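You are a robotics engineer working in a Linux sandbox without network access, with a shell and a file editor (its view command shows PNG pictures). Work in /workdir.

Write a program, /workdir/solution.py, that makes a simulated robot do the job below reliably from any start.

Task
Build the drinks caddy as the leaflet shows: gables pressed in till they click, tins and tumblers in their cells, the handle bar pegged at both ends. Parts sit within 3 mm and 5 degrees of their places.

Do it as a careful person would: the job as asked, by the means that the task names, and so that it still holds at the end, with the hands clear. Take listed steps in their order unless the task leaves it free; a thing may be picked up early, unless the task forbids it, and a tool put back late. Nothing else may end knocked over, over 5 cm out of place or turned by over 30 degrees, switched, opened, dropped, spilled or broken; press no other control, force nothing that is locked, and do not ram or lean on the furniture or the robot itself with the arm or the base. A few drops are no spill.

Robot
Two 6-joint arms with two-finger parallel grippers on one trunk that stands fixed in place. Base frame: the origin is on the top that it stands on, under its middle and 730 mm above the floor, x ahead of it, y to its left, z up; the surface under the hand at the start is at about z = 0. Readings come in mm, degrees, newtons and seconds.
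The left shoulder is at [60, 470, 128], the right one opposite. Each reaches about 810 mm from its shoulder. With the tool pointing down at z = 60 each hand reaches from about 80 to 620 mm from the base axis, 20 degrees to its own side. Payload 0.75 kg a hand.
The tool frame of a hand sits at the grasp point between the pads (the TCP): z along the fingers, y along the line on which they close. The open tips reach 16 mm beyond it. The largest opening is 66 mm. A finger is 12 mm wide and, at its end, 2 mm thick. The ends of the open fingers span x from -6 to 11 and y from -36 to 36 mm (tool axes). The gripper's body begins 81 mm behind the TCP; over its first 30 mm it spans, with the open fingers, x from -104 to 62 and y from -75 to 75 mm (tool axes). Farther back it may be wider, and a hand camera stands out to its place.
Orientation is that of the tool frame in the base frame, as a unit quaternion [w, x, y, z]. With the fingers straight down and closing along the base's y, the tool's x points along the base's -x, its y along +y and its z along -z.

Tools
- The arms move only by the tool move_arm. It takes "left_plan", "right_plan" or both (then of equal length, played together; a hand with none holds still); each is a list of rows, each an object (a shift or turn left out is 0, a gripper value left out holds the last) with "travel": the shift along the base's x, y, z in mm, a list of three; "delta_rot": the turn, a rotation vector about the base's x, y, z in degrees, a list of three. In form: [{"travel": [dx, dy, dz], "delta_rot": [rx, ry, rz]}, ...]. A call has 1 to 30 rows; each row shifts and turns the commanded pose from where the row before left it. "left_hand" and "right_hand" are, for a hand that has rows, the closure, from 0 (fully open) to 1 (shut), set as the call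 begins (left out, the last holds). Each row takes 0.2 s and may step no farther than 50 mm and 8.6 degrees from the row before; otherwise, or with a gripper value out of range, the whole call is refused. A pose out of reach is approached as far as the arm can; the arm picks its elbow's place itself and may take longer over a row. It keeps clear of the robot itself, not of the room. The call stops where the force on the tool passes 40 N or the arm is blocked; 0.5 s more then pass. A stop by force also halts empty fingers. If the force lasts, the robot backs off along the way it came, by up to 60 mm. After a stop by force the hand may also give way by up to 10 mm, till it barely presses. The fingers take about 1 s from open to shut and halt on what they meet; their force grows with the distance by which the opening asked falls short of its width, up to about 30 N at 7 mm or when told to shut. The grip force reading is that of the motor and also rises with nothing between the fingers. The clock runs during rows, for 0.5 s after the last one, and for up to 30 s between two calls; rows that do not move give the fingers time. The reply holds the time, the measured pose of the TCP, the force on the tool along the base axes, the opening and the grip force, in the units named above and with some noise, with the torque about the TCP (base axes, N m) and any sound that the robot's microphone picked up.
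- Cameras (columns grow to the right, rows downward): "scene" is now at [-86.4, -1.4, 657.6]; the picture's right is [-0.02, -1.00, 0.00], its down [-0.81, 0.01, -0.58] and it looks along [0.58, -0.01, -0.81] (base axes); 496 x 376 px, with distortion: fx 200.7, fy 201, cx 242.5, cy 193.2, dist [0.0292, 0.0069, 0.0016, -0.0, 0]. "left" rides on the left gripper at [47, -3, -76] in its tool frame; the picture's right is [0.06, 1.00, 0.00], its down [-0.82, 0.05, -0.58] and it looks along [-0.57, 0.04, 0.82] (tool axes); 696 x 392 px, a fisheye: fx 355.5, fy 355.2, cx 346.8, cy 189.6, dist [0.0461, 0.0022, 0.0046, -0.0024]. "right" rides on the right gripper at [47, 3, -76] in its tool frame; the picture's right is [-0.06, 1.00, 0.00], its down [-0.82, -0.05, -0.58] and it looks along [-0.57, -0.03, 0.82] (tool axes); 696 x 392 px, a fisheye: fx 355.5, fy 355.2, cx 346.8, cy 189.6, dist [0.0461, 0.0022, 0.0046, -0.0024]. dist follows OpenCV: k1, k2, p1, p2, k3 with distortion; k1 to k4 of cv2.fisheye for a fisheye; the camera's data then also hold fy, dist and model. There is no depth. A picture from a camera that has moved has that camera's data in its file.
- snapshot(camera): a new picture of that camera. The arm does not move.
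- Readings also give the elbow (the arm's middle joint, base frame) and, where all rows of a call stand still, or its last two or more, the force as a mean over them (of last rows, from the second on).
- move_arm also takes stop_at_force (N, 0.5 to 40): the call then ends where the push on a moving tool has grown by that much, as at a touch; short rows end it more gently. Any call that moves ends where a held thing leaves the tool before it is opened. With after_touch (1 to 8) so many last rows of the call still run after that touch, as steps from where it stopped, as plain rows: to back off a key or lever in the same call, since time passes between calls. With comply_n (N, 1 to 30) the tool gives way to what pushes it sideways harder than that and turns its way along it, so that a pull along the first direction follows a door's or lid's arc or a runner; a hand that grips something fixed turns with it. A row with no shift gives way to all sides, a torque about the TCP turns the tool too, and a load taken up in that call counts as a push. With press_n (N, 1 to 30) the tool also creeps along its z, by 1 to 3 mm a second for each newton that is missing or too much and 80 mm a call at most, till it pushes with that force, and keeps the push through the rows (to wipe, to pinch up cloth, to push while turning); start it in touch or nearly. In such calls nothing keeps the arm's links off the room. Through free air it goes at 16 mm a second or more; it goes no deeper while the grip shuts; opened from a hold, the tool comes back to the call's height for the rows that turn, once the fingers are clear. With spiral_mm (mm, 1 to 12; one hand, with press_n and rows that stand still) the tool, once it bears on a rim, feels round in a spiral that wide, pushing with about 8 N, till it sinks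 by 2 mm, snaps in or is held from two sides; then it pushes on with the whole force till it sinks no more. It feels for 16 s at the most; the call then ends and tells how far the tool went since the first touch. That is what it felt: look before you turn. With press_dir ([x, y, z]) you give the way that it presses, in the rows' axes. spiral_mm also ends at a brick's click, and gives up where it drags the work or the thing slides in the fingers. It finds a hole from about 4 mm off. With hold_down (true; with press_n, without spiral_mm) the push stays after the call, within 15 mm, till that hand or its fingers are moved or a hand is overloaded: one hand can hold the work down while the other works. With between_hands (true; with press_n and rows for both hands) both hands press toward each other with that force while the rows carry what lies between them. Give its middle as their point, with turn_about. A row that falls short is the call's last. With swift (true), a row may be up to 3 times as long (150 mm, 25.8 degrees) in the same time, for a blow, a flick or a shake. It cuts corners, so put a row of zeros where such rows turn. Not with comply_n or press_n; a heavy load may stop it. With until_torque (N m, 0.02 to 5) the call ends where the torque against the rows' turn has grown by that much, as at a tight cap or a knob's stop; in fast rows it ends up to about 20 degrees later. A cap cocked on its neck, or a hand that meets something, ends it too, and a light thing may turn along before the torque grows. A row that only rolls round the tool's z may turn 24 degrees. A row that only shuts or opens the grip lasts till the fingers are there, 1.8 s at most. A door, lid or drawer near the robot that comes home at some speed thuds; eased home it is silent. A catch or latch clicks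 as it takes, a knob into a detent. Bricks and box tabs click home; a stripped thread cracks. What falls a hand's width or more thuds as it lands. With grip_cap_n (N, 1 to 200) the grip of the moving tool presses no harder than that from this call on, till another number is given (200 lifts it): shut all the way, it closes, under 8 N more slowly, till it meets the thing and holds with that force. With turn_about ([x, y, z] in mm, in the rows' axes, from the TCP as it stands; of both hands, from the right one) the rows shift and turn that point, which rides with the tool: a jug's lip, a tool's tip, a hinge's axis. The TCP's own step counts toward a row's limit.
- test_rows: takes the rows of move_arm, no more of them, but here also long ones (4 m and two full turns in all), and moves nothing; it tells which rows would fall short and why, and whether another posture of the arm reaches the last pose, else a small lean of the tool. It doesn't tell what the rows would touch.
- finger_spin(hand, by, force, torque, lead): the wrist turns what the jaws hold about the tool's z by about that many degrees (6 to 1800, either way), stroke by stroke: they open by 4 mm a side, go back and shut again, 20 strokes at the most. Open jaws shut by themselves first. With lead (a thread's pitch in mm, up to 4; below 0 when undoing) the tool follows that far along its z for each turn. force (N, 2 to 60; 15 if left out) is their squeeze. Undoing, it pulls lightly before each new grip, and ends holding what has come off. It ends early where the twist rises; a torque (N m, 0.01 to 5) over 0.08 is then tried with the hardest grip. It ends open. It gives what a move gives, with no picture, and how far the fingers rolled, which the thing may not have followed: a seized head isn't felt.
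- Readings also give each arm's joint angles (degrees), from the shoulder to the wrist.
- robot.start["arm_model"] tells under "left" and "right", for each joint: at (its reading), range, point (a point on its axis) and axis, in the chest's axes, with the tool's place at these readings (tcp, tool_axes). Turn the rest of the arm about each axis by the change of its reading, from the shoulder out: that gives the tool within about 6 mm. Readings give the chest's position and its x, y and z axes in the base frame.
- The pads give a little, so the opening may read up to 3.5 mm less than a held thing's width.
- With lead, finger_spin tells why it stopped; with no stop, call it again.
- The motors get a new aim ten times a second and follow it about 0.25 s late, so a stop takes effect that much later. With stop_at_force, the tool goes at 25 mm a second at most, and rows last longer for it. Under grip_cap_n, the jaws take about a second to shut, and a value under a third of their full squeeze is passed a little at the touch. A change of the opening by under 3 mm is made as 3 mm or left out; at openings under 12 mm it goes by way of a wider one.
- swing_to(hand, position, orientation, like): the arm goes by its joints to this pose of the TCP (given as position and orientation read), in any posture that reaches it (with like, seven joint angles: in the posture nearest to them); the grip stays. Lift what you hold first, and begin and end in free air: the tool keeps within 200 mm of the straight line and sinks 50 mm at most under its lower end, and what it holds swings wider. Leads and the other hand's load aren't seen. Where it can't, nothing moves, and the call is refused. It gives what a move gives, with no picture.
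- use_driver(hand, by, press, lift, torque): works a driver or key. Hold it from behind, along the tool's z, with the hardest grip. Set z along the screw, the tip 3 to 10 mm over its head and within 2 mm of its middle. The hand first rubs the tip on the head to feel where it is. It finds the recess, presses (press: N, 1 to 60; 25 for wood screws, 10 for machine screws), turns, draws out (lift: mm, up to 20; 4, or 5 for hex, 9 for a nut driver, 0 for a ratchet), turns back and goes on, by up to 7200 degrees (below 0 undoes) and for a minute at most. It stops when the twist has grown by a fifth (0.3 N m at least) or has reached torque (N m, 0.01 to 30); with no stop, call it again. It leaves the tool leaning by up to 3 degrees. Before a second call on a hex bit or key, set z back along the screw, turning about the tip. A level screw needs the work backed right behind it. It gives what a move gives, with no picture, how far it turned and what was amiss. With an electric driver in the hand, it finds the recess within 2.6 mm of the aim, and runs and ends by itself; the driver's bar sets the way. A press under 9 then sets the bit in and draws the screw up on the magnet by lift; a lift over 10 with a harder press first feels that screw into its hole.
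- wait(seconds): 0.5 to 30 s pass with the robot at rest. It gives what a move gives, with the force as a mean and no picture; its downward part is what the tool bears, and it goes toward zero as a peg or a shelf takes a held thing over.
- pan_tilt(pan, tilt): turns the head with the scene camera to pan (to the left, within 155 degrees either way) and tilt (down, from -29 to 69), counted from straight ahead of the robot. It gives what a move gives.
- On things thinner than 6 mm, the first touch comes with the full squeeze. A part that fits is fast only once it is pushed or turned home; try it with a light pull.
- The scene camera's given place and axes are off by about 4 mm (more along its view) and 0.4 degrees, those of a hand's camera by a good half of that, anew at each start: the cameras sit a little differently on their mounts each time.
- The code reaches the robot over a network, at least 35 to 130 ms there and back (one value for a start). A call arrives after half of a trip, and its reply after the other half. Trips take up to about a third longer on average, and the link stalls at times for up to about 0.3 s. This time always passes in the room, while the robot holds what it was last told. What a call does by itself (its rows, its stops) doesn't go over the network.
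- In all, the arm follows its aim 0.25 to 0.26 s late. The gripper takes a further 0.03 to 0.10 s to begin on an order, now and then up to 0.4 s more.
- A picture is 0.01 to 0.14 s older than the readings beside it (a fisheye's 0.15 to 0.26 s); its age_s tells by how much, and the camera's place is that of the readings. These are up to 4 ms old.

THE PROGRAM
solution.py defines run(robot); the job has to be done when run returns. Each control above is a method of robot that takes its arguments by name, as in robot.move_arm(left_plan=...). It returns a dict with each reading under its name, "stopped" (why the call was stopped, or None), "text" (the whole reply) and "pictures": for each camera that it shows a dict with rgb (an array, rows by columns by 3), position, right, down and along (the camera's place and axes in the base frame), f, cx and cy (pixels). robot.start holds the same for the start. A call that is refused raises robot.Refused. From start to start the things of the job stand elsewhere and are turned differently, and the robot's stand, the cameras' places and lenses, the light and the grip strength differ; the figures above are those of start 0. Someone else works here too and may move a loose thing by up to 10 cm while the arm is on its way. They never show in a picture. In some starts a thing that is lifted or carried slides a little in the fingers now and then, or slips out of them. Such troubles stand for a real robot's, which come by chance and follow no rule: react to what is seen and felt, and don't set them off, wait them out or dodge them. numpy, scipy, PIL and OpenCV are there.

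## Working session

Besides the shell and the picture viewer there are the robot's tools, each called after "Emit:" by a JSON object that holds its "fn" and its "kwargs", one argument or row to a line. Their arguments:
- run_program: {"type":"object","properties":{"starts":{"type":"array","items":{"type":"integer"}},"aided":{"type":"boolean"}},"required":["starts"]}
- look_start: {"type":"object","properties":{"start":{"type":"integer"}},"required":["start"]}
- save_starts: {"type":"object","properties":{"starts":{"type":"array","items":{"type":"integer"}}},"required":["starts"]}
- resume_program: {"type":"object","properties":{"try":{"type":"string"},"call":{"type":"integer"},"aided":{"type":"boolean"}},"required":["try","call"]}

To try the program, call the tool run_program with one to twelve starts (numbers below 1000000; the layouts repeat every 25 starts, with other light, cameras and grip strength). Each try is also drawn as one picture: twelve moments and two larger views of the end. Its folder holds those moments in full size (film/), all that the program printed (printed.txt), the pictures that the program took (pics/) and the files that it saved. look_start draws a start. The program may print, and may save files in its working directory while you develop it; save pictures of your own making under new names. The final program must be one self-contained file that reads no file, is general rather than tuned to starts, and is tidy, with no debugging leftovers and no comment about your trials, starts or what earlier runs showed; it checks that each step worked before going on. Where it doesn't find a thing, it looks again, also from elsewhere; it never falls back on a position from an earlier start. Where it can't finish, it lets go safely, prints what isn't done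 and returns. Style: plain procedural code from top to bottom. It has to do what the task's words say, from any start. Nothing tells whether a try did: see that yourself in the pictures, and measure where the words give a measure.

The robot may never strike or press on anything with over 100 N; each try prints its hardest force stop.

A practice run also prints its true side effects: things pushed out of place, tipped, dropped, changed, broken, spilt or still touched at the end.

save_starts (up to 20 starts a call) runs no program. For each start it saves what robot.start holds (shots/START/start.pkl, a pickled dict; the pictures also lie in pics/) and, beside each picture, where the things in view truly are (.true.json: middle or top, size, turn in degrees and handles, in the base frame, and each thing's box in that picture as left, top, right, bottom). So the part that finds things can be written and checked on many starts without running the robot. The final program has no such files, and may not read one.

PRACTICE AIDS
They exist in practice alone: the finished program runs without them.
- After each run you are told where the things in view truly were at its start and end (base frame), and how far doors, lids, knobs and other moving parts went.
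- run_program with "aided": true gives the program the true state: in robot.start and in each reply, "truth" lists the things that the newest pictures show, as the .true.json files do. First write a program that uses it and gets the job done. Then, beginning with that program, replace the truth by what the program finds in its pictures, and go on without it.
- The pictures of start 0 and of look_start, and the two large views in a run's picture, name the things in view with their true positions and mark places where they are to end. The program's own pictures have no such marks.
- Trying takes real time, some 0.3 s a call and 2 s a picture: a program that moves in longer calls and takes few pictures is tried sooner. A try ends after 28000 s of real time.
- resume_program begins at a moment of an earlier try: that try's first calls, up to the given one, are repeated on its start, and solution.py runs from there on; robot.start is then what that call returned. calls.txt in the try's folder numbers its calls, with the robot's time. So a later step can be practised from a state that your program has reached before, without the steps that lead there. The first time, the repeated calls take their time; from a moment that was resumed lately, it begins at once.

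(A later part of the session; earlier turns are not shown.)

```bash
cd /workdir && ls && wc -l src/*.py dev/*.py && cat src/a_base.py src/b_shapes.py
```

```text
dev
pics
runs
shots
solution.py
src
start0
tab.py
v
  159 src/a_base.py
  150 src/b_shapes.py
  314 src/c_vision.py
  283 src/d_motion.py
  151 src/e_looking.py
   22 src/h_job.py
    6 dev/build.py
   38 dev/cal1.py
   18 dev/cal2.py
   36 dev/cal3.py
   18 dev/cal4.py
   16 dev/cal5.py
   28 dev/cal6.py
   29 dev/cam0.py
   32 dev/dbg.py
   50 dev/exp.py
   24 dev/fr1.py
   20 dev/fr2.py
   29 dev/geo1.py
   16 dev/geo2.py
   34 dev/hook.py
   38 dev/kin.py
   74 dev/ov.py
   11 dev/sh.py
   18 dev/tips.py
   29 dev/x1.py
 1643 total
"""Builds the drinks caddy. Lengths are in mm, angles in degrees, poses are 4 x 4 matrices."""
import functools
import itertools
import math
from types import SimpleNamespace as Record

import cv2
import numpy as np
from scipy import ndimage
from scipy.optimize import least_squares
from scipy.spatial import ConvexHull
from scipy.spatial.transform import Rotation

HANDS = ("left", "right")
OTHER = {"left": "right", "right": "left"}
UP = np.array([0.0, 0.0, 1.0])
DOWN = np.diag([-1.0, 1.0, -1.0])


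class Trouble(Exception):
    """A step did not work."""


# ---------------------------------------------------------------- poses

def rx(a):
    c, s = math.cos(math.radians(a)), math.sin(math.radians(a))
    return np.array([[1, 0, 0], [0, c, -s], [0, s, c]])


def ry(a):
    c, s = math.cos(math.radians(a)), math.sin(math.radians(a))
    return np.array([[c, 0, s], [0, 1, 0], [-s, 0, c]])


def rz(a):
    c, s = math.cos(math.radians(a)), math.sin(math.radians(a))
    return np.array([[c, -s, 0], [s, c, 0], [0, 0, 1]])


def turn(vector):
    return cv2.Rodrigues(np.radians(np.asarray(vector, float)))[0]


def turn_vector(R):
    return Rotation.from_matrix(R).as_rotvec(degrees=True)


def pose(p=(0, 0, 0), R=None):
    T = np.eye(4)
    T[:3, 3] = p
    if R is not None:
        T[:3, :3] = R
    return T


def twist(x):
    return pose(x[:3], turn(x[3:6]))


def inverse(T):
    return pose(-T[:3, :3].T @ T[:3, 3], T[:3, :3].T)


def apply(T, points):
    return np.asarray(points, float) @ T[:3, :3].T + T[:3, 3]


def shifted(T, by):
    return pose(T[:3, 3] + by, T[:3, :3])


def gap(A, B):
    """Shift and turn, in base axes, that lead from pose A to pose B."""
    return np.r_[B[:3, 3] - A[:3, 3], turn_vector(B[:3, :3] @ A[:3, :3].T)]


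def moved(T, step):
    return pose(T[:3, 3] + step[:3], turn(step[3:]) @ T[:3, :3])


def norm(v):
    return float(np.linalg.norm(v))


def unit(v):
    return v / np.maximum(np.linalg.norm(v, axis=-1, keepdims=True), 1e-9)


def heading(v):
    return math.degrees(math.atan2(v[1], v[0]))


def wrap(angle, period=360):
    return (angle + period / 2) % period - period / 2


def lean(T):
    return math.degrees(math.acos(min(1.0, max(-1.0, T[2, 2]))))


# ---------------------------------------------------------------- the arms' geometry

SHOULDER = {"left": np.array([60.0, 470.0, 128.0]), "right": np.array([60.0, -470.0, 128.0])}
ELBOW = np.array([59.55, 0.0, 300.0])
FOREARM, WRIST_TO_TCP = 300.0, 199.8
JOINT_SIGNS = {"left": np.array([-1, 1, 1, -1, 1, -1]), "right": np.ones(6)}
JOINT_LOW = np.array([-170, -99, 27, -168, 8, -168])
JOINT_HIGH = np.array([170, 65, 170, 168, 122, 168])


def chain(hand, q):
    """The tool's pose, and a point on and the direction of each joint's axis."""
    R0 = rz(q[0])
    R1 = R0 @ ry(q[1])
    R2 = R1 @ ry(q[2])
    R3 = R2 @ rz(q[3])
    R5 = R3 @ ry(q[4]) @ rz(q[5])
    shoulder = SHOULDER[hand]
    elbow = shoulder + R1 @ ELBOW
    wrist = elbow + FOREARM * R2[:, 2]
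    points = np.array([shoulder, shoulder, elbow, wrist, wrist, wrist])
    axes = np.array([UP, R0[:, 1], R0[:, 1], R2[:, 2], R3[:, 1], R5[:, 2]])
    return pose(wrist + WRIST_TO_TCP * R5[:, 2], R5), points, axes


def forward(hand, q):
    return chain(hand, q)[0]


def jacobian(hand, q):
    """The tool's shift and turn for one degree of each joint."""
    T, points, axes = chain(hand, q)
    return np.hstack([np.radians(np.cross(axes, T[:3, 3] - points)), axes]).T


def solve_joints(hand, T):
    """Joint angles for a tool pose, elbow up; None beyond the arm's length."""
    w = T[:3, 3] - WRIST_TO_TCP * T[:3, 2] - SHOULDER[hand]
    upper, kink = norm(ELBOW), math.atan2(ELBOW[0], ELBOW[2])
    cosine = (w @ w - upper ** 2 - FOREARM ** 2) / (2 * upper * FOREARM)
    if abs(cosine) >= 1:
        return None
    bend = math.acos(cosine)
    raised = math.atan2(math.hypot(w[0], w[1]), w[2]) - math.atan2(FOREARM * math.sin(bend), upper + FOREARM * cosine)
    q = [heading(w), math.degrees(raised - kink), math.degrees(bend + kink)]
    M = (rz(q[0]) @ ry(q[1] + q[2])).T @ T[:3, :3]
    return np.array(q + [heading(M[:2, 2]), lean(M), heading([-M[2, 0], M[2, 1]])])


def read_joints(hand, reading):
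    """Joint angles as the motors tell them, sharpened by the finer position reading."""
    q = np.array(reading[hand + "_joint angles"])[[0, 1, 3, 4, 5, 6]] * JOINT_SIGNS[hand]
    w, x, y, z = reading[hand + "_orientation"]
    T = pose(reading[hand + "_position"], Rotation.from_quat([x, y, z, w]).as_matrix())
    weights = np.array([8, 8, 8, 20, 20, 20.0])
    A = np.vstack([jacobian(hand, q) * weights[:, None], 20 * np.eye(6)])
    b = np.r_[gap(forward(hand, q), T) * weights, np.zeros(6)]
    return q + np.linalg.lstsq(A, b, rcond=None)[0]


# ---------------------------------------------------------------- shapes
#
# A shape is a union of convex pieces. It has marks along its outer edges: a point, the edge's
# direction and the normals of the two faces that meet there.

def box(x0, x1, y0, y1, z0, z1):
    return np.array(list(itertools.product((x0, x1), (y0, y1), (z0, z1))), float)


def slab(*corners):
    """A piece of 6 mm board, from its outline in x and z."""
    return np.array([[x, y, z] for x, z in corners for y in (-3, 3)], float)


def round_piece(*rings, sides=24):
    """A turned piece, from radii and heights."""
    angles = np.arange(sides) * 2 * math.pi / sides
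    return np.array([[r * math.cos(a), r * math.sin(a), z] for r, z in rings for a in angles])


def depth_in(shape, points):
    """How far points lie outside a shape (near corners, somewhat less); negative inside."""
    heights = points @ shape.planes[:, :3].T + shape.planes[:, 3]
    return np.maximum.reduceat(heights, shape.firsts, axis=1).min(1)


def make_shape(colour, pieces, spacing=5.0):
    planes, firsts, marks = [], [], []
    for corners in pieces:
        hull = ConvexHull(corners)
        firsts.append(len(planes))
        planes += list(hull.equations[np.unique(hull.equations.round(4) + 0, axis=0, return_index=True)[1]])
        for i, j in itertools.product(range(len(hull.simplices)) if spacing else (), range(3)):
            one, two = hull.equations[i, :3], hull.equations[hull.neighbors[i, j], :3]
            if i < hull.neighbors[i, j] and one @ two < 0.9999:
                a, b = corners[np.delete(hull.simplices[i], j)]
                count = max(1, round(norm(b - a) / spacing))
                marks += [[a + (b - a) * (k + 0.5) / count, unit(b - a), one, two] for k in range(count)]
    corners = np.vstack(pieces)
    shape = Record(colour=colour, planes=np.array(planes), firsts=np.array(firsts), corners=corners,
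                   low=corners.min(0), high=corners.max(0))
    point, along, one, two = np.array(marks).reshape(-1, 4, 3).transpose(1, 0, 2)
    cosine = (one * two).sum(1, keepdims=True)
    probes = (one + two, 0.5 * one - unit(two - cosine * one), 0.5 * two - unit(one - cosine * two))
    keep = np.all([depth_in(shape, point + 0.2 * probe) > 0 for probe in probes], axis=0)
    shape.marks, shape.along, shape.one, shape.two = point[keep], along[keep], one[keep], two[keep]
    return shape


def notched(length, notches, from_top):
    """A 50 mm board with half-laps."""
    root, rim, lead = (25, 50, 46) if from_top else (25, 0, 4)
    pieces = [box(-length / 2, length / 2, -3, 3, root, 50 - rim)]
    ends = [-length / 2] + [x + side * 3.3 for x in notches for side in (-1, 1)] + [length / 2]
    for a, b in zip(ends[::2], ends[1::2]):
        cut_a, cut_b = 1.7 * (a > ends[0]), 1.7 * (b < ends[-1])
        pieces.append(slab((a, root), (b, root), (a, lead), (b, lead), (a + cut_a, rim), (b - cut_b, rim)))
    return pieces


def floor_pieces():
    strips = [box(-117, 117, a, b, -12, 0) for a, b in ((-83, -45.3), (-20.7, 20.7), (45.3, 83))]
    ends = [-117] + [x + side * 3.3 for x in (-99, -33, 33, 99) for side in (-1, 1)] + [117]
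    return strips + [box(a, b, y - 12.3, y + 12.3, -12, 0) for a, b in zip(ends[::2], ends[1::2]) for y in (-33, 33)]


def cheeks(length, slots):
    return [box(-length / 2, length / 2, y + side * 3.6, y + side * 8.8, 10, 30) for y in slots for side in (-1, 1)]


HOLE_HEIGHT = 128.0
TABS = [box(x - 12, x + 12, -3, 3, -11, 0) for x in (-33, 33)]
NECK = [slab((-40, 50), (40, 50), (-21, 119.5), (21, 119.5)),
        box(-21, -8.5, -3, 3, 119.5, 136.5), box(8.5, 21, -3, 3, 119.5, 136.5),
        slab((-21, 136.5), (21, 136.5), (-21, 139), (21, 139), (-13, 147), (13, 147))]
PLATE_SLOTS = (-67.5, -22.5, 22.5, 67.5)
RAIL_SLOTS = (0, -45, -90)
BAR_SECTIONS = ((-126, 6), (-122, 8), (122, 8), (126, 6))
SHAPES = {
    "floor": make_shape("wood", floor_pieces()),
    "divider": make_shape("wood", notched(162, (-66, 0, 66), True) + TABS),
    "gable": make_shape("red", notched(162, (-66, 66), True) + TABS + NECK),
    "middle rail": make_shape("wood", notched(190, (-33, 33), False)),
    "side rail": make_shape("blue", notched(230, (-99, -33, 33, 99), False)),
    "bar": make_shape("brown", [np.vstack([box(x, x, -r, r, -r, r)[:4] for x, r in BAR_SECTIONS])]),
    "peg": make_shape("brown", [round_piece((8, 4), (8, 24), (6, 26), sides=16),
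                                round_piece((2, -26), (3, -22), (3, 4), sides=16)], 3.0),
    "orange tin": make_shape("orange", [round_piece((26.5, 0), (26.5, 88))]),
    "lemon tin": make_shape("yellow", [round_piece((26.5, 0), (26.5, 88))]),
    "berry tin": make_shape("purple", [round_piece((26.5, 0), (26.5, 88))]),
    "tumbler": make_shape("steel", [round_piece((22, 0), (26.8, 84))]),
    "plate rack": make_shape("wood", [box(-60, 60, -82.5, 82.5, 0, 10)] + cheeks(110, PLATE_SLOTS), 8.0),
    "rail rack": make_shape("wood", [box(-90, 90, -105, 65, 0, 10), box(-50, 50, 37.5, 62.5, 10, 40)]
                            + cheeks(170, RAIL_SLOTS), 8.0),
}
MOUTH = make_shape("steel", [round_piece((25.5, 83.5), (25.5, 84))])
LIDS = {kind: make_shape(SHAPES[kind].colour, [round_piece((26.5, 64), (26.5, 88))])
        for kind in ("orange tin", "lemon tin", "berry tin")}
FINGER = np.array([[x, y, z] for xs, ys, z in (((-4, 9), (0, 2.5), 16.5), ((-17, 19), (0, 15), -22),
                                               ((-29, 30), (4, 25), -52), ((-29, 30), (4, 25), -70))
                   for x in xs for y in ys], float)
FINGERS = [make_shape("dark", [FINGER * [1, side, 1]], 8.0) for side in (-1, 1)]
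PALM = make_shape("dark", [box(-32, 32, -77, 77, -118, -68), box(30, 64, -14, 14, -92, -70),
                           box(-106, -30, -24, 24, -138, -82), box(-38, 38, -38, 38, -200, -118)], 12.0)


def new_body(kind, T=None, shape=None):
    return Record(kind=kind, shape=shape or SHAPES[kind], T=T)


def gripper_bodies(T, opening):
    fingers = [new_body("finger", T @ pose([0, side * opening / 2, 0]), shape) for side, shape in zip((-1, 1), FINGERS)]
    return fingers + [new_body("palm", T, PALM)]


def cast(bodies, eye, rays):
    """For each ray: how far it gets, the number of the body that it meets (-1 for none) and the normal there."""
    reach, met, normals = np.full(len(rays), 1e4), np.full(len(rays), -1), np.tile(UP, (len(rays), 1))
    for number, body in enumerate(bodies):
        shape = body.shape
        origin, local = apply(inverse(body.T), eye), rays @ body.T[:3, :3] + 1e-9
        low, high = (shape.low - origin) / local, (shape.high - origin) / local
        near = np.flatnonzero(np.maximum(np.minimum(low, high).max(1), 0) < np.maximum(low, high).min(1))
        if not len(near):
            continue
        slopes = local[near] @ shape.planes[:, :3].T
        crossings = -(shape.planes[:, :3] @ origin + shape.planes[:, 3]) / slopes
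        entries = np.where(slopes < 0, crossings, -1e6)
        enter = np.maximum.reduceat(entries, shape.firsts, axis=1)
        leave = np.minimum.reduceat(np.where(slopes > 0, crossings, 1e6), shape.firsts, axis=1)
        first = np.where((enter < leave) & (enter > 0), enter, 1e6).min(1)
        hit = first < reach[near]
        faces = np.abs(entries[hit] - first[hit, None]).argmin(1)
        reach[near[hit]], met[near[hit]] = first[hit], number
        normals[near[hit]] = shape.planes[faces, :3] @ body.T[:3, :3].T
    return reach, met, normals


def link_body(a, b, radius):
    way = unit(b - a)
    side = unit(np.cross(way, [0.1, 0.2, 1]))
    T = pose(a, np.array([side, np.cross(way, side), way]).T)
    return new_body("link", T, link_shape(round(norm(b - a)), radius))


@functools.cache
def link_shape(length, radius):
    return make_shape("dark", [round_piece((radius, -radius), (radius, length + radius), sides=8)], 0)
```

```bash
cd /workdir && cat src/c_vision.py
```

```text
# ---------------------------------------------------------------- pictures

def project(view, points):
    """Pixels of points in the base frame."""
    x, y, z = np.moveaxis((points - view.T[:3, 3]) @ view.T[:3, :3], -1, 0)
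    k = view.dist
    if view.fisheye:
        r = np.hypot(x, y) + 1e-9
        t = np.arctan2(r, z)
        scale = t * np.polyval([k[3], k[2], k[1], k[0], 1], t * t) / r
        a, b = x * scale, y * scale
    else:
        x, y = (x / np.maximum(z, 1)).clip(-2, 2), (y / np.maximum(z, 1)).clip(-2, 2)
        rr = x * x + y * y
        scale = np.polyval([k[4], k[1], k[0], 1], rr)
        a = x * scale + 2 * k[2] * x * y + k[3] * (rr + 2 * x * x)
        b = y * scale + 2 * k[3] * x * y + k[2] * (rr + 2 * y * y)
    return np.stack([a, b], -1) * view.focus + view.centre


def rays_through(view, pixels):
    K = np.array([[view.focus[0], 0, view.centre[0]], [0, view.focus[1], view.centre[1]], [0, 0, 1]])
    undistort = cv2.fisheye.undistortPoints if view.fisheye else cv2.undistortPoints
    flat = undistort(np.asarray(pixels, float).reshape(-1, 1, 2), K, view.dist)[:, 0]
    return unit(np.c_[flat, np.ones(len(flat))]) @ view.T[:3, :3].T


def given_pose(picture):
    u, _, v = np.linalg.svd(np.array([picture["right"], picture["down"], picture["along"]]).T)
    return pose(picture["position"], u @ v)


def new_view(camera, picture, T, screens):
    """A picture with its camera's pose and the parts of the robot that screen things in it."""
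    return Record(camera=camera, T=T, screens=screens, rgb=picture["rgb"].astype(np.float32),
                  focus=np.array([picture["f"], picture["fy"]]), centre=np.array([picture["cx"], picture["cy"]]),
                  dist=np.array(picture["dist"], float), fisheye=picture["model"] == "fisheye")


def in_picture(view, pixels, border=0):
    return ((pixels > border) & (pixels < np.array(view.rgb.shape[1::-1]) - 1 - border)).all(-1)


def sample(image, pixels):
    flat = pixels.reshape(len(pixels), -1, 2).astype(np.float32)
    values = cv2.remap(image, flat, None, cv2.INTER_LINEAR, borderMode=cv2.BORDER_REPLICATE)
    return values.reshape(pixels.shape[:-1] + image.shape[2:])


def hue_of(rgb):
    """Red and blue against green, which shade leaves about the same."""
    logs = np.log(rgb + 6)
    return logs[..., ::2] - logs[..., 1:2]


HUES = {"table": (-0.23, -0.07), "wood": (0.13, -0.44), "brown": (0.34, -0.56), "red": (0.9, -0.2),
        "blue": (-0.5, 0.36), "orange": (0.6, -0.95), "yellow": (0.06, -1.3), "purple": (0.5, 0.66)}


def likeness(rgb, colour):
    """From 0 to 1: how well pixels agree with a material."""
    if colour == "steel":
        spread = (((hue_of(rgb) - (0, 0.03)) / (0.075, 0.07)) ** 2).sum(-1)
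        return 1 / (1 + (spread / 4) ** 2) / (1 + (rgb[..., 1] / 95) ** 6)
    usual = np.array(HUES[colour])
    size, way = norm(usual), unit(usual)
    miss = hue_of(rgb) - usual
    along = miss @ way
    spread = (along / np.where(along > 0, 0.4 * size, 0.24 * size)) ** 2
    spread += (miss @ [-way[1], way[0]] / (0.04 + 0.07 * size)) ** 2
    return 1 / (1 + (spread / 4) ** 2)


def table_gains(view, bodies):
    """The gains that give the bare table its usual hue; None where too little of it shows."""
    height, width = view.rgb.shape[:2]
    pixels = np.stack(np.meshgrid(np.arange(6, width, 12), np.arange(6, height, 12)), -1).reshape(-1, 2)
    rays = rays_through(view, pixels)
    ground = view.T[:3, 3] - rays * view.T[2, 3] / np.minimum(rays[:, 2:], -1e-3)
    rgb = sample(cv2.blur(view.rgb, (5, 5)), pixels)
    bare = (ground[:, 0] > 60) & (ground[:, 0] < 500) & (np.abs(ground[:, 1]) < 420)
    bare &= (cast(bodies + view.screens, view.T[:3, 3], rays)[1] < 0) & (rgb[:, 1] > 55) & (rgb[:, 1] < 230)
    bare &= np.linalg.norm(hue_of(rgb) - HUES["table"], axis=1) < 0.22
    if bare.sum() < 40:
        return None
    red, blue = np.exp(1.06 * (HUES["table"] - np.median(hue_of(rgb[bare]), axis=0)))
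    return np.array([red, 1, blue], np.float32) * 120 / np.median(rgb[bare, 1])


# ---------------------------------------------------------------- fitting shapes to edges

def freedom(spread, bodies=(), views=(), frame=None):
    """A way in which some bodies and cameras may be off together: three shifts and three turns in a frame."""
    frame = (list(bodies) + list(views))[0].T if frame is None else frame
    return Record(spread=np.array(spread, float), bodies=list(bodies), views=list(views), frame=frame.copy())


def among(thing, things):
    return any(thing is other for other in things)


def visible_marks(view, body, scene):
    """The body's edge marks that should show in a picture, and what should lie on their two sides."""
    shape, R, eye = body.shape, body.T[:3, :3], view.T[:3, 3]
    points = apply(body.T, shape.marks)
    distance = np.linalg.norm(points - eye, axis=1)
    sight = (points - eye) / distance[:, None]
    one, two = shape.one @ R.T, shape.two @ R.T
    front_one, front_two = (one * sight).sum(1) < 0, (two * sight).sum(1) < 0
    across = np.cross(sight, shape.along @ R.T)
    pixels = project(view, points)
    keep = np.where((one * two).sum(1) > 0.9, front_one != front_two, front_one | front_two)
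    keep &= in_picture(view, pixels, 4) & (np.linalg.norm(across, axis=1) > 0.25) & (sight @ view.T[:3, 2] > 0.3)
    keep = np.flatnonzero(keep)
    keep = keep[np.unique(pixels[keep] // 3, axis=0, return_index=True)[1]]
    if len(keep) < 3:
        return None
    points, distance, sight, across = points[keep], distance[keep], sight[keep], unit(across[keep])
    across *= np.sign((across * (one + two)[keep]).sum(1))[:, None]
    aside = across * 1.2 / view.focus[0]
    reach, met, normals = cast(scene, eye, unit(np.vstack([sight - aside, sight + aside])))
    reach, met, normals = reach.reshape(2, -1), met.reshape(2, -1), normals.reshape(2, -1, 3)
    colours = np.array([other.shape.colour for other in scene] + ["table"])[met]
    flush = (colours[0] == colours[1]) & ((normals[0] * normals[1]).sum(1) > 0.95) & (np.abs(reach[0] - reach[1]) < 4)
    keep = (met[0] == [other is body for other in scene].index(True)) & ~flush & (colours[1] != "dark")
    keep &= (reach.min(0) > distance - 3 - 0.03 * distance)
    if keep.sum() < 3:
        return None
    return Record(view=view, body=body, points=points[keep], across=across[keep] * distance[keep, None] / view.focus[0],
                  along=np.cross(sight, across)[keep] * distance[keep, None] / view.focus[0],
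                  same=(colours[0] == colours[1])[keep], lit=(normals[0, :, 2] - normals[1, :, 2])[keep])


def find_edges(marks, reach):
    """Adds to each mark the three likeliest edges on a line across it: offsets in pixels, and weights."""
    view, colour = marks.view, marks.body.shape.colour
    pixels = project(view, marks.points)
    tangent = unit(project(view, marks.points + marks.along) - pixels)
    marks.normal = tangent[:, ::-1] * [1, -1]
    marks.normal *= np.sign((marks.normal * (project(view, marks.points + marks.across) - pixels)).sum(1))[:, None]
    offsets = np.arange(-reach - 3, reach + 3.1, 0.5)
    lines = pixels[:, None] + marks.normal[:, None] * offsets[:, None]
    rgb = np.mean([sample(view.rgb, lines + k * tangent[:, None]) for k in (-1.2, 0, 1.2)], axis=0)
    slope = np.linalg.norm(ndimage.gaussian_filter1d(rgb, 1.3, axis=1, order=1), axis=2)
    before, here, after = slope[:, 4:-6], slope[:, 5:-5], slope[:, 6:-4]
    inner, outer = rgb[:, 1:-9], rgb[:, 9:-1]
    contrast = here / (12 + (inner + outer).mean(2) / 2)
    weights = ((here > before) & (here >= after)) * contrast ** 2 / (contrast ** 2 + 0.04 ** 2)
    brighter = np.tanh(5 * np.log((inner.sum(2) + 20) / (outer.sum(2) + 20)))
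    shading = 0.5 + 0.5 * brighter * np.tanh(3 * marks.lit + 0.6)[:, None]
    own = likeness(rgb, colour)
    weights *= (0.03 + own[:, 1:-9]) * np.where(marks.same[:, None], shading, 1 - 0.9 * own[:, 9:-1])
    weights *= in_picture(view, lines[:, 5:-5], 2)
    best = np.argsort(-weights, axis=1)[:, :3]
    fine = offsets[5:-5] + (0.25 * (before - after) / np.minimum(before - 2 * here + after, -1e-6)).clip(-0.3, 0.3)
    marks.offsets, marks.weights = np.take_along_axis(fine, best, 1), np.take_along_axis(weights, best, 1)
    return marks


def edge_slopes(marks, freedoms):
    """How many pixels each mark moves across its edge for each usual error of the freedoms."""
    pixels = project(marks.view, marks.points)
    pull = np.stack([((project(marks.view, marks.points + 0.1 * axis) - pixels) * marks.normal).sum(1) * 10
                     for axis in np.eye(3)], 1)
    blocks = []
    for free in freedoms:
        R, sign = free.frame[:3, :3], among(marks.body, free.bodies) - among(marks.view, free.views)
        lever = np.radians(np.cross(marks.points - free.frame[:3, 3], pull))
        blocks.append(sign * np.hstack([pull @ R, lever @ R]) * free.spread)
    return np.hstack(blocks)


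def best_step(slopes, offsets, weights, so_far, reach):
    """The errors that lay most marks on edges, and the information on them."""
    def shares(x, blur):
        miss = offsets - (x @ slopes.T)[..., None]
        return weights * np.exp(-0.5 * (miss / blur) ** 2)

    def merit(x, blur):
        return 0.3 * np.log(0.1 + shares(x, blur).sum(-1)).sum(-1) - 0.5 * ((x + so_far) ** 2).sum(-1)

    def climb(x, blurs):
        for blur in blurs:
            share = shares(x, blur)
            share /= 0.1 + share.sum(1, keepdims=True)
            scale = 0.3 / blur ** 2
            information = scale * (slopes.T * share.sum(1)) @ slopes + np.eye(len(x))
            x = np.linalg.solve(information, scale * slopes.T @ (share * offsets).sum(1) - so_far)
        return x, information

    blurs = list(np.geomspace(max(reach / 4, 1), 0.6, 7)) + [0.6] * 2
    starts = [np.zeros(len(so_far))]
    if reach > 5:
        ways = np.linalg.svd(slopes, full_matrices=False)
        spans = np.minimum(1.3, 0.45 * reach * math.sqrt(len(slopes)) / (ways.S[:4] + 1e-9))
        tries = np.random.default_rng(0).normal(size=(400, len(spans))) * spans @ ways.Vh[:4]
        starts += list(tries[np.argsort(-merit(tries, blurs[0]))[:8]])
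    return max((climb(x, blurs) for x in starts), key=lambda found: merit(found[0], 0.8))


def fit(views, bodies, scene, freedoms, reaches=(12, 4, 3)):
    """Moves bodies and cameras, within the freedoms, till the edges agree with the pictures."""
    so_far, information, found = np.zeros(6 * len(freedoms)), np.eye(6 * len(freedoms)), []
    for reach in reaches:
        found = [visible_marks(view, body, scene + view.screens) for view in views for body in bodies]
        found = [find_edges(marks, reach) for marks in found if marks]
        if not found:
            break
        slopes = [edge_slopes(marks, freedoms) for marks in found]
        step, information = best_step(np.vstack(slopes), np.vstack([marks.offsets for marks in found]),
                                      np.vstack([marks.weights for marks in found]), so_far, reach)
        so_far += step
        for marks, slope in zip(found, slopes):
            marks.hits = ((np.abs(marks.offsets - (slope @ step)[:, None]) < 1.1) & (marks.weights > 0.15)).any(1)
        for free, errors in zip(freedoms, step.reshape(-1, 6)):
            change = free.frame @ twist(errors * free.spread) @ inverse(free.frame)
            for thing in free.bodies + free.views + [part for view in free.views for part in view.screens]:
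                thing.T = change @ thing.T
            free.frame = change @ free.frame
    doubts = np.sqrt(np.diag(np.linalg.inv(information))).reshape(-1, 6) * [free.spread for free in freedoms]
    return Record(marks=found, information=information, errors=so_far.reshape(-1, 6), doubts=doubts)


def support(result, body):
    """The share of a body's expected edges that the pictures showed."""
    hits = [marks.hits for marks in result.marks if marks.body is body]
    return sum(hit.sum() for hit in hits) / (sum(len(hit) for hit in hits) + 5)


# ---------------------------------------------------------------- searching by colour

def screened(view, bodies, step=4):
    """The pixels in which those bodies or the robot show."""
    height, width = view.rgb.shape[:2]
    pixels = np.stack(np.meshgrid(np.arange(0, width, step), np.arange(0, height, step)), -1) + (step - 1) / 2
    met = cast(bodies + view.screens, view.T[:3, 3], rays_through(view, pixels))[1].reshape(pixels.shape[:2])
    return np.kron(met >= 0, np.ones((step, step), bool))[:height, :width]


def colour_map(view, colour, hidden):
    """Per pixel: above zero for the colour, below for any other, and zero where nothing can be told."""
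    image = (likeness(cv2.GaussianBlur(view.rgb, (0, 0), 0.7), colour) - 0.4).astype(np.float32)
    image[hidden] = image[[0, -1]] = image[:, [0, -1]] = 0
    return image


def agreement(view, image, marks, poses, width):
    """For each pose: how well marks have their colour on the inside and, on the outline, not on the outside."""
    points, along, one, two = (np.einsum("nij,mj->nmi", poses[:, :3, :3], part) for part in marks)
    points = points + poses[:, None, :3, 3]
    sight = points - view.T[:3, 3]
    across = np.cross(sight, along)
    across = unit(across * np.sign((across * (one + two)).sum(-1, keepdims=True)))
    outline = (one * sight).sum(-1) * (two * sight).sum(-1) < 0
    inner = sample(image, project(view, points - np.where(outline[..., None], across * width, (one + two) * 1.5)))
    outer = sample(image, project(view, points + across * width))
    return inner.mean(1) - 0.7 * (outer * outline).sum(1) / (outline.sum(1) + 2)


def hunt(views, parts, low, high, known=(), resting=True, count=1):
    """Poses, best first and with their merits, at which a group of parts would explain the pictures.

    The parts are bodies posed in the group's frame; low and high bound the space that is searched.
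    A resting group stands on the table; any other may lie anyhow."""
    random = np.random.default_rng(1)
    hidden = [screened(view, list(known)) for view in views]
    layers = []
    for colour in dict.fromkeys(part.shape.colour for part in parts):
        marks = np.hstack([[apply(part.T, part.shape.marks)]
                           + [way @ part.T[:3, :3].T for way in (part.shape.along, part.shape.one, part.shape.two)]
                           for part in parts if part.shape.colour == colour])
        layers.append((marks[:, random.permutation(marks.shape[1])[:130]],
                       [colour_map(view, colour, mask) for view, mask in zip(views, hidden)]))
    marks, images = layers[0]
    size = norm(np.ptp(marks[0], axis=0))
    spots = random.uniform(low, high, (300, 200, 3))
    votes = np.array([sample(image, project(view, spots)) for view, image in zip(views, images)])
    seeds = spots[(votes.min(0) > -0.1) & (votes.sum(0) > 0.15 * min(2, len(views)))]
    if not len(seeds):
        return []

    def merits(poses, blur):
        total = 0
        for layer_marks, layer_images in layers:
            for view, image in zip(views, layer_images):
                grain = norm(poses[0, :3, 3] - view.T[:3, 3]) / view.focus[0]
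                soft = cv2.GaussianBlur(image, (0, 0), max(0.3, blur / grain))
                total = total + agreement(view, soft, layer_marks, poses, max(2.5, grain, blur))
        return total / len(layers) / len(views)

    free = np.array([1, 1, 0, 0, 0, 1] if resting else [1] * 6)
    poses = np.tile(np.eye(4), (1200, 1, 1))
    poses[:, :3, :3] = Rotation.from_rotvec(random.uniform(-math.pi, math.pi, (1200, 3)) * free[3:]).as_matrix()
    anchors = np.einsum("nij,nj->ni", poses[:, :3, :3], random.choice(marks[0], 1200))
    poses[:, :3, 3] = (random.choice(seeds, 1200) - anchors) * free[:3]
    scores = merits(poses, size / 30)
    for stride, kept in zip(np.geomspace(0.1, 0.008, 9), (60, 50, 40, 30, 24, 18, 14, 12, 12)):
        poses = poses[apart(poses, scores, size * (stride if count == 1 else 0.3))[:kept]].repeat(16, 0)
        steps = random.normal(size=(len(poses), 6)) * free * stride * (np.arange(len(poses)) % 16 > 0)[:, None]
        poses[:, :3, :3] = Rotation.from_rotvec(steps[:, 3:] * 2.5).as_matrix() @ poses[:, :3, :3]
        poses[:, :3, 3] += steps[:, :3] * size
        scores = merits(poses, size * stride / 3)
    return [(poses[i], scores[i]) for i in apart(poses, scores, size / 3)[:count]]


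def apart(poses, scores, distance):
    """The numbers of the best poses, leaving out those near a better one."""
    left, chosen = np.argsort(-scores), []
    while len(left) and len(chosen) < 60:
        chosen.append(left[0])
        left = left[np.linalg.norm(poses[left, :3, 3] - poses[left[0], :3, 3], axis=1) > distance]
    return chosen
```

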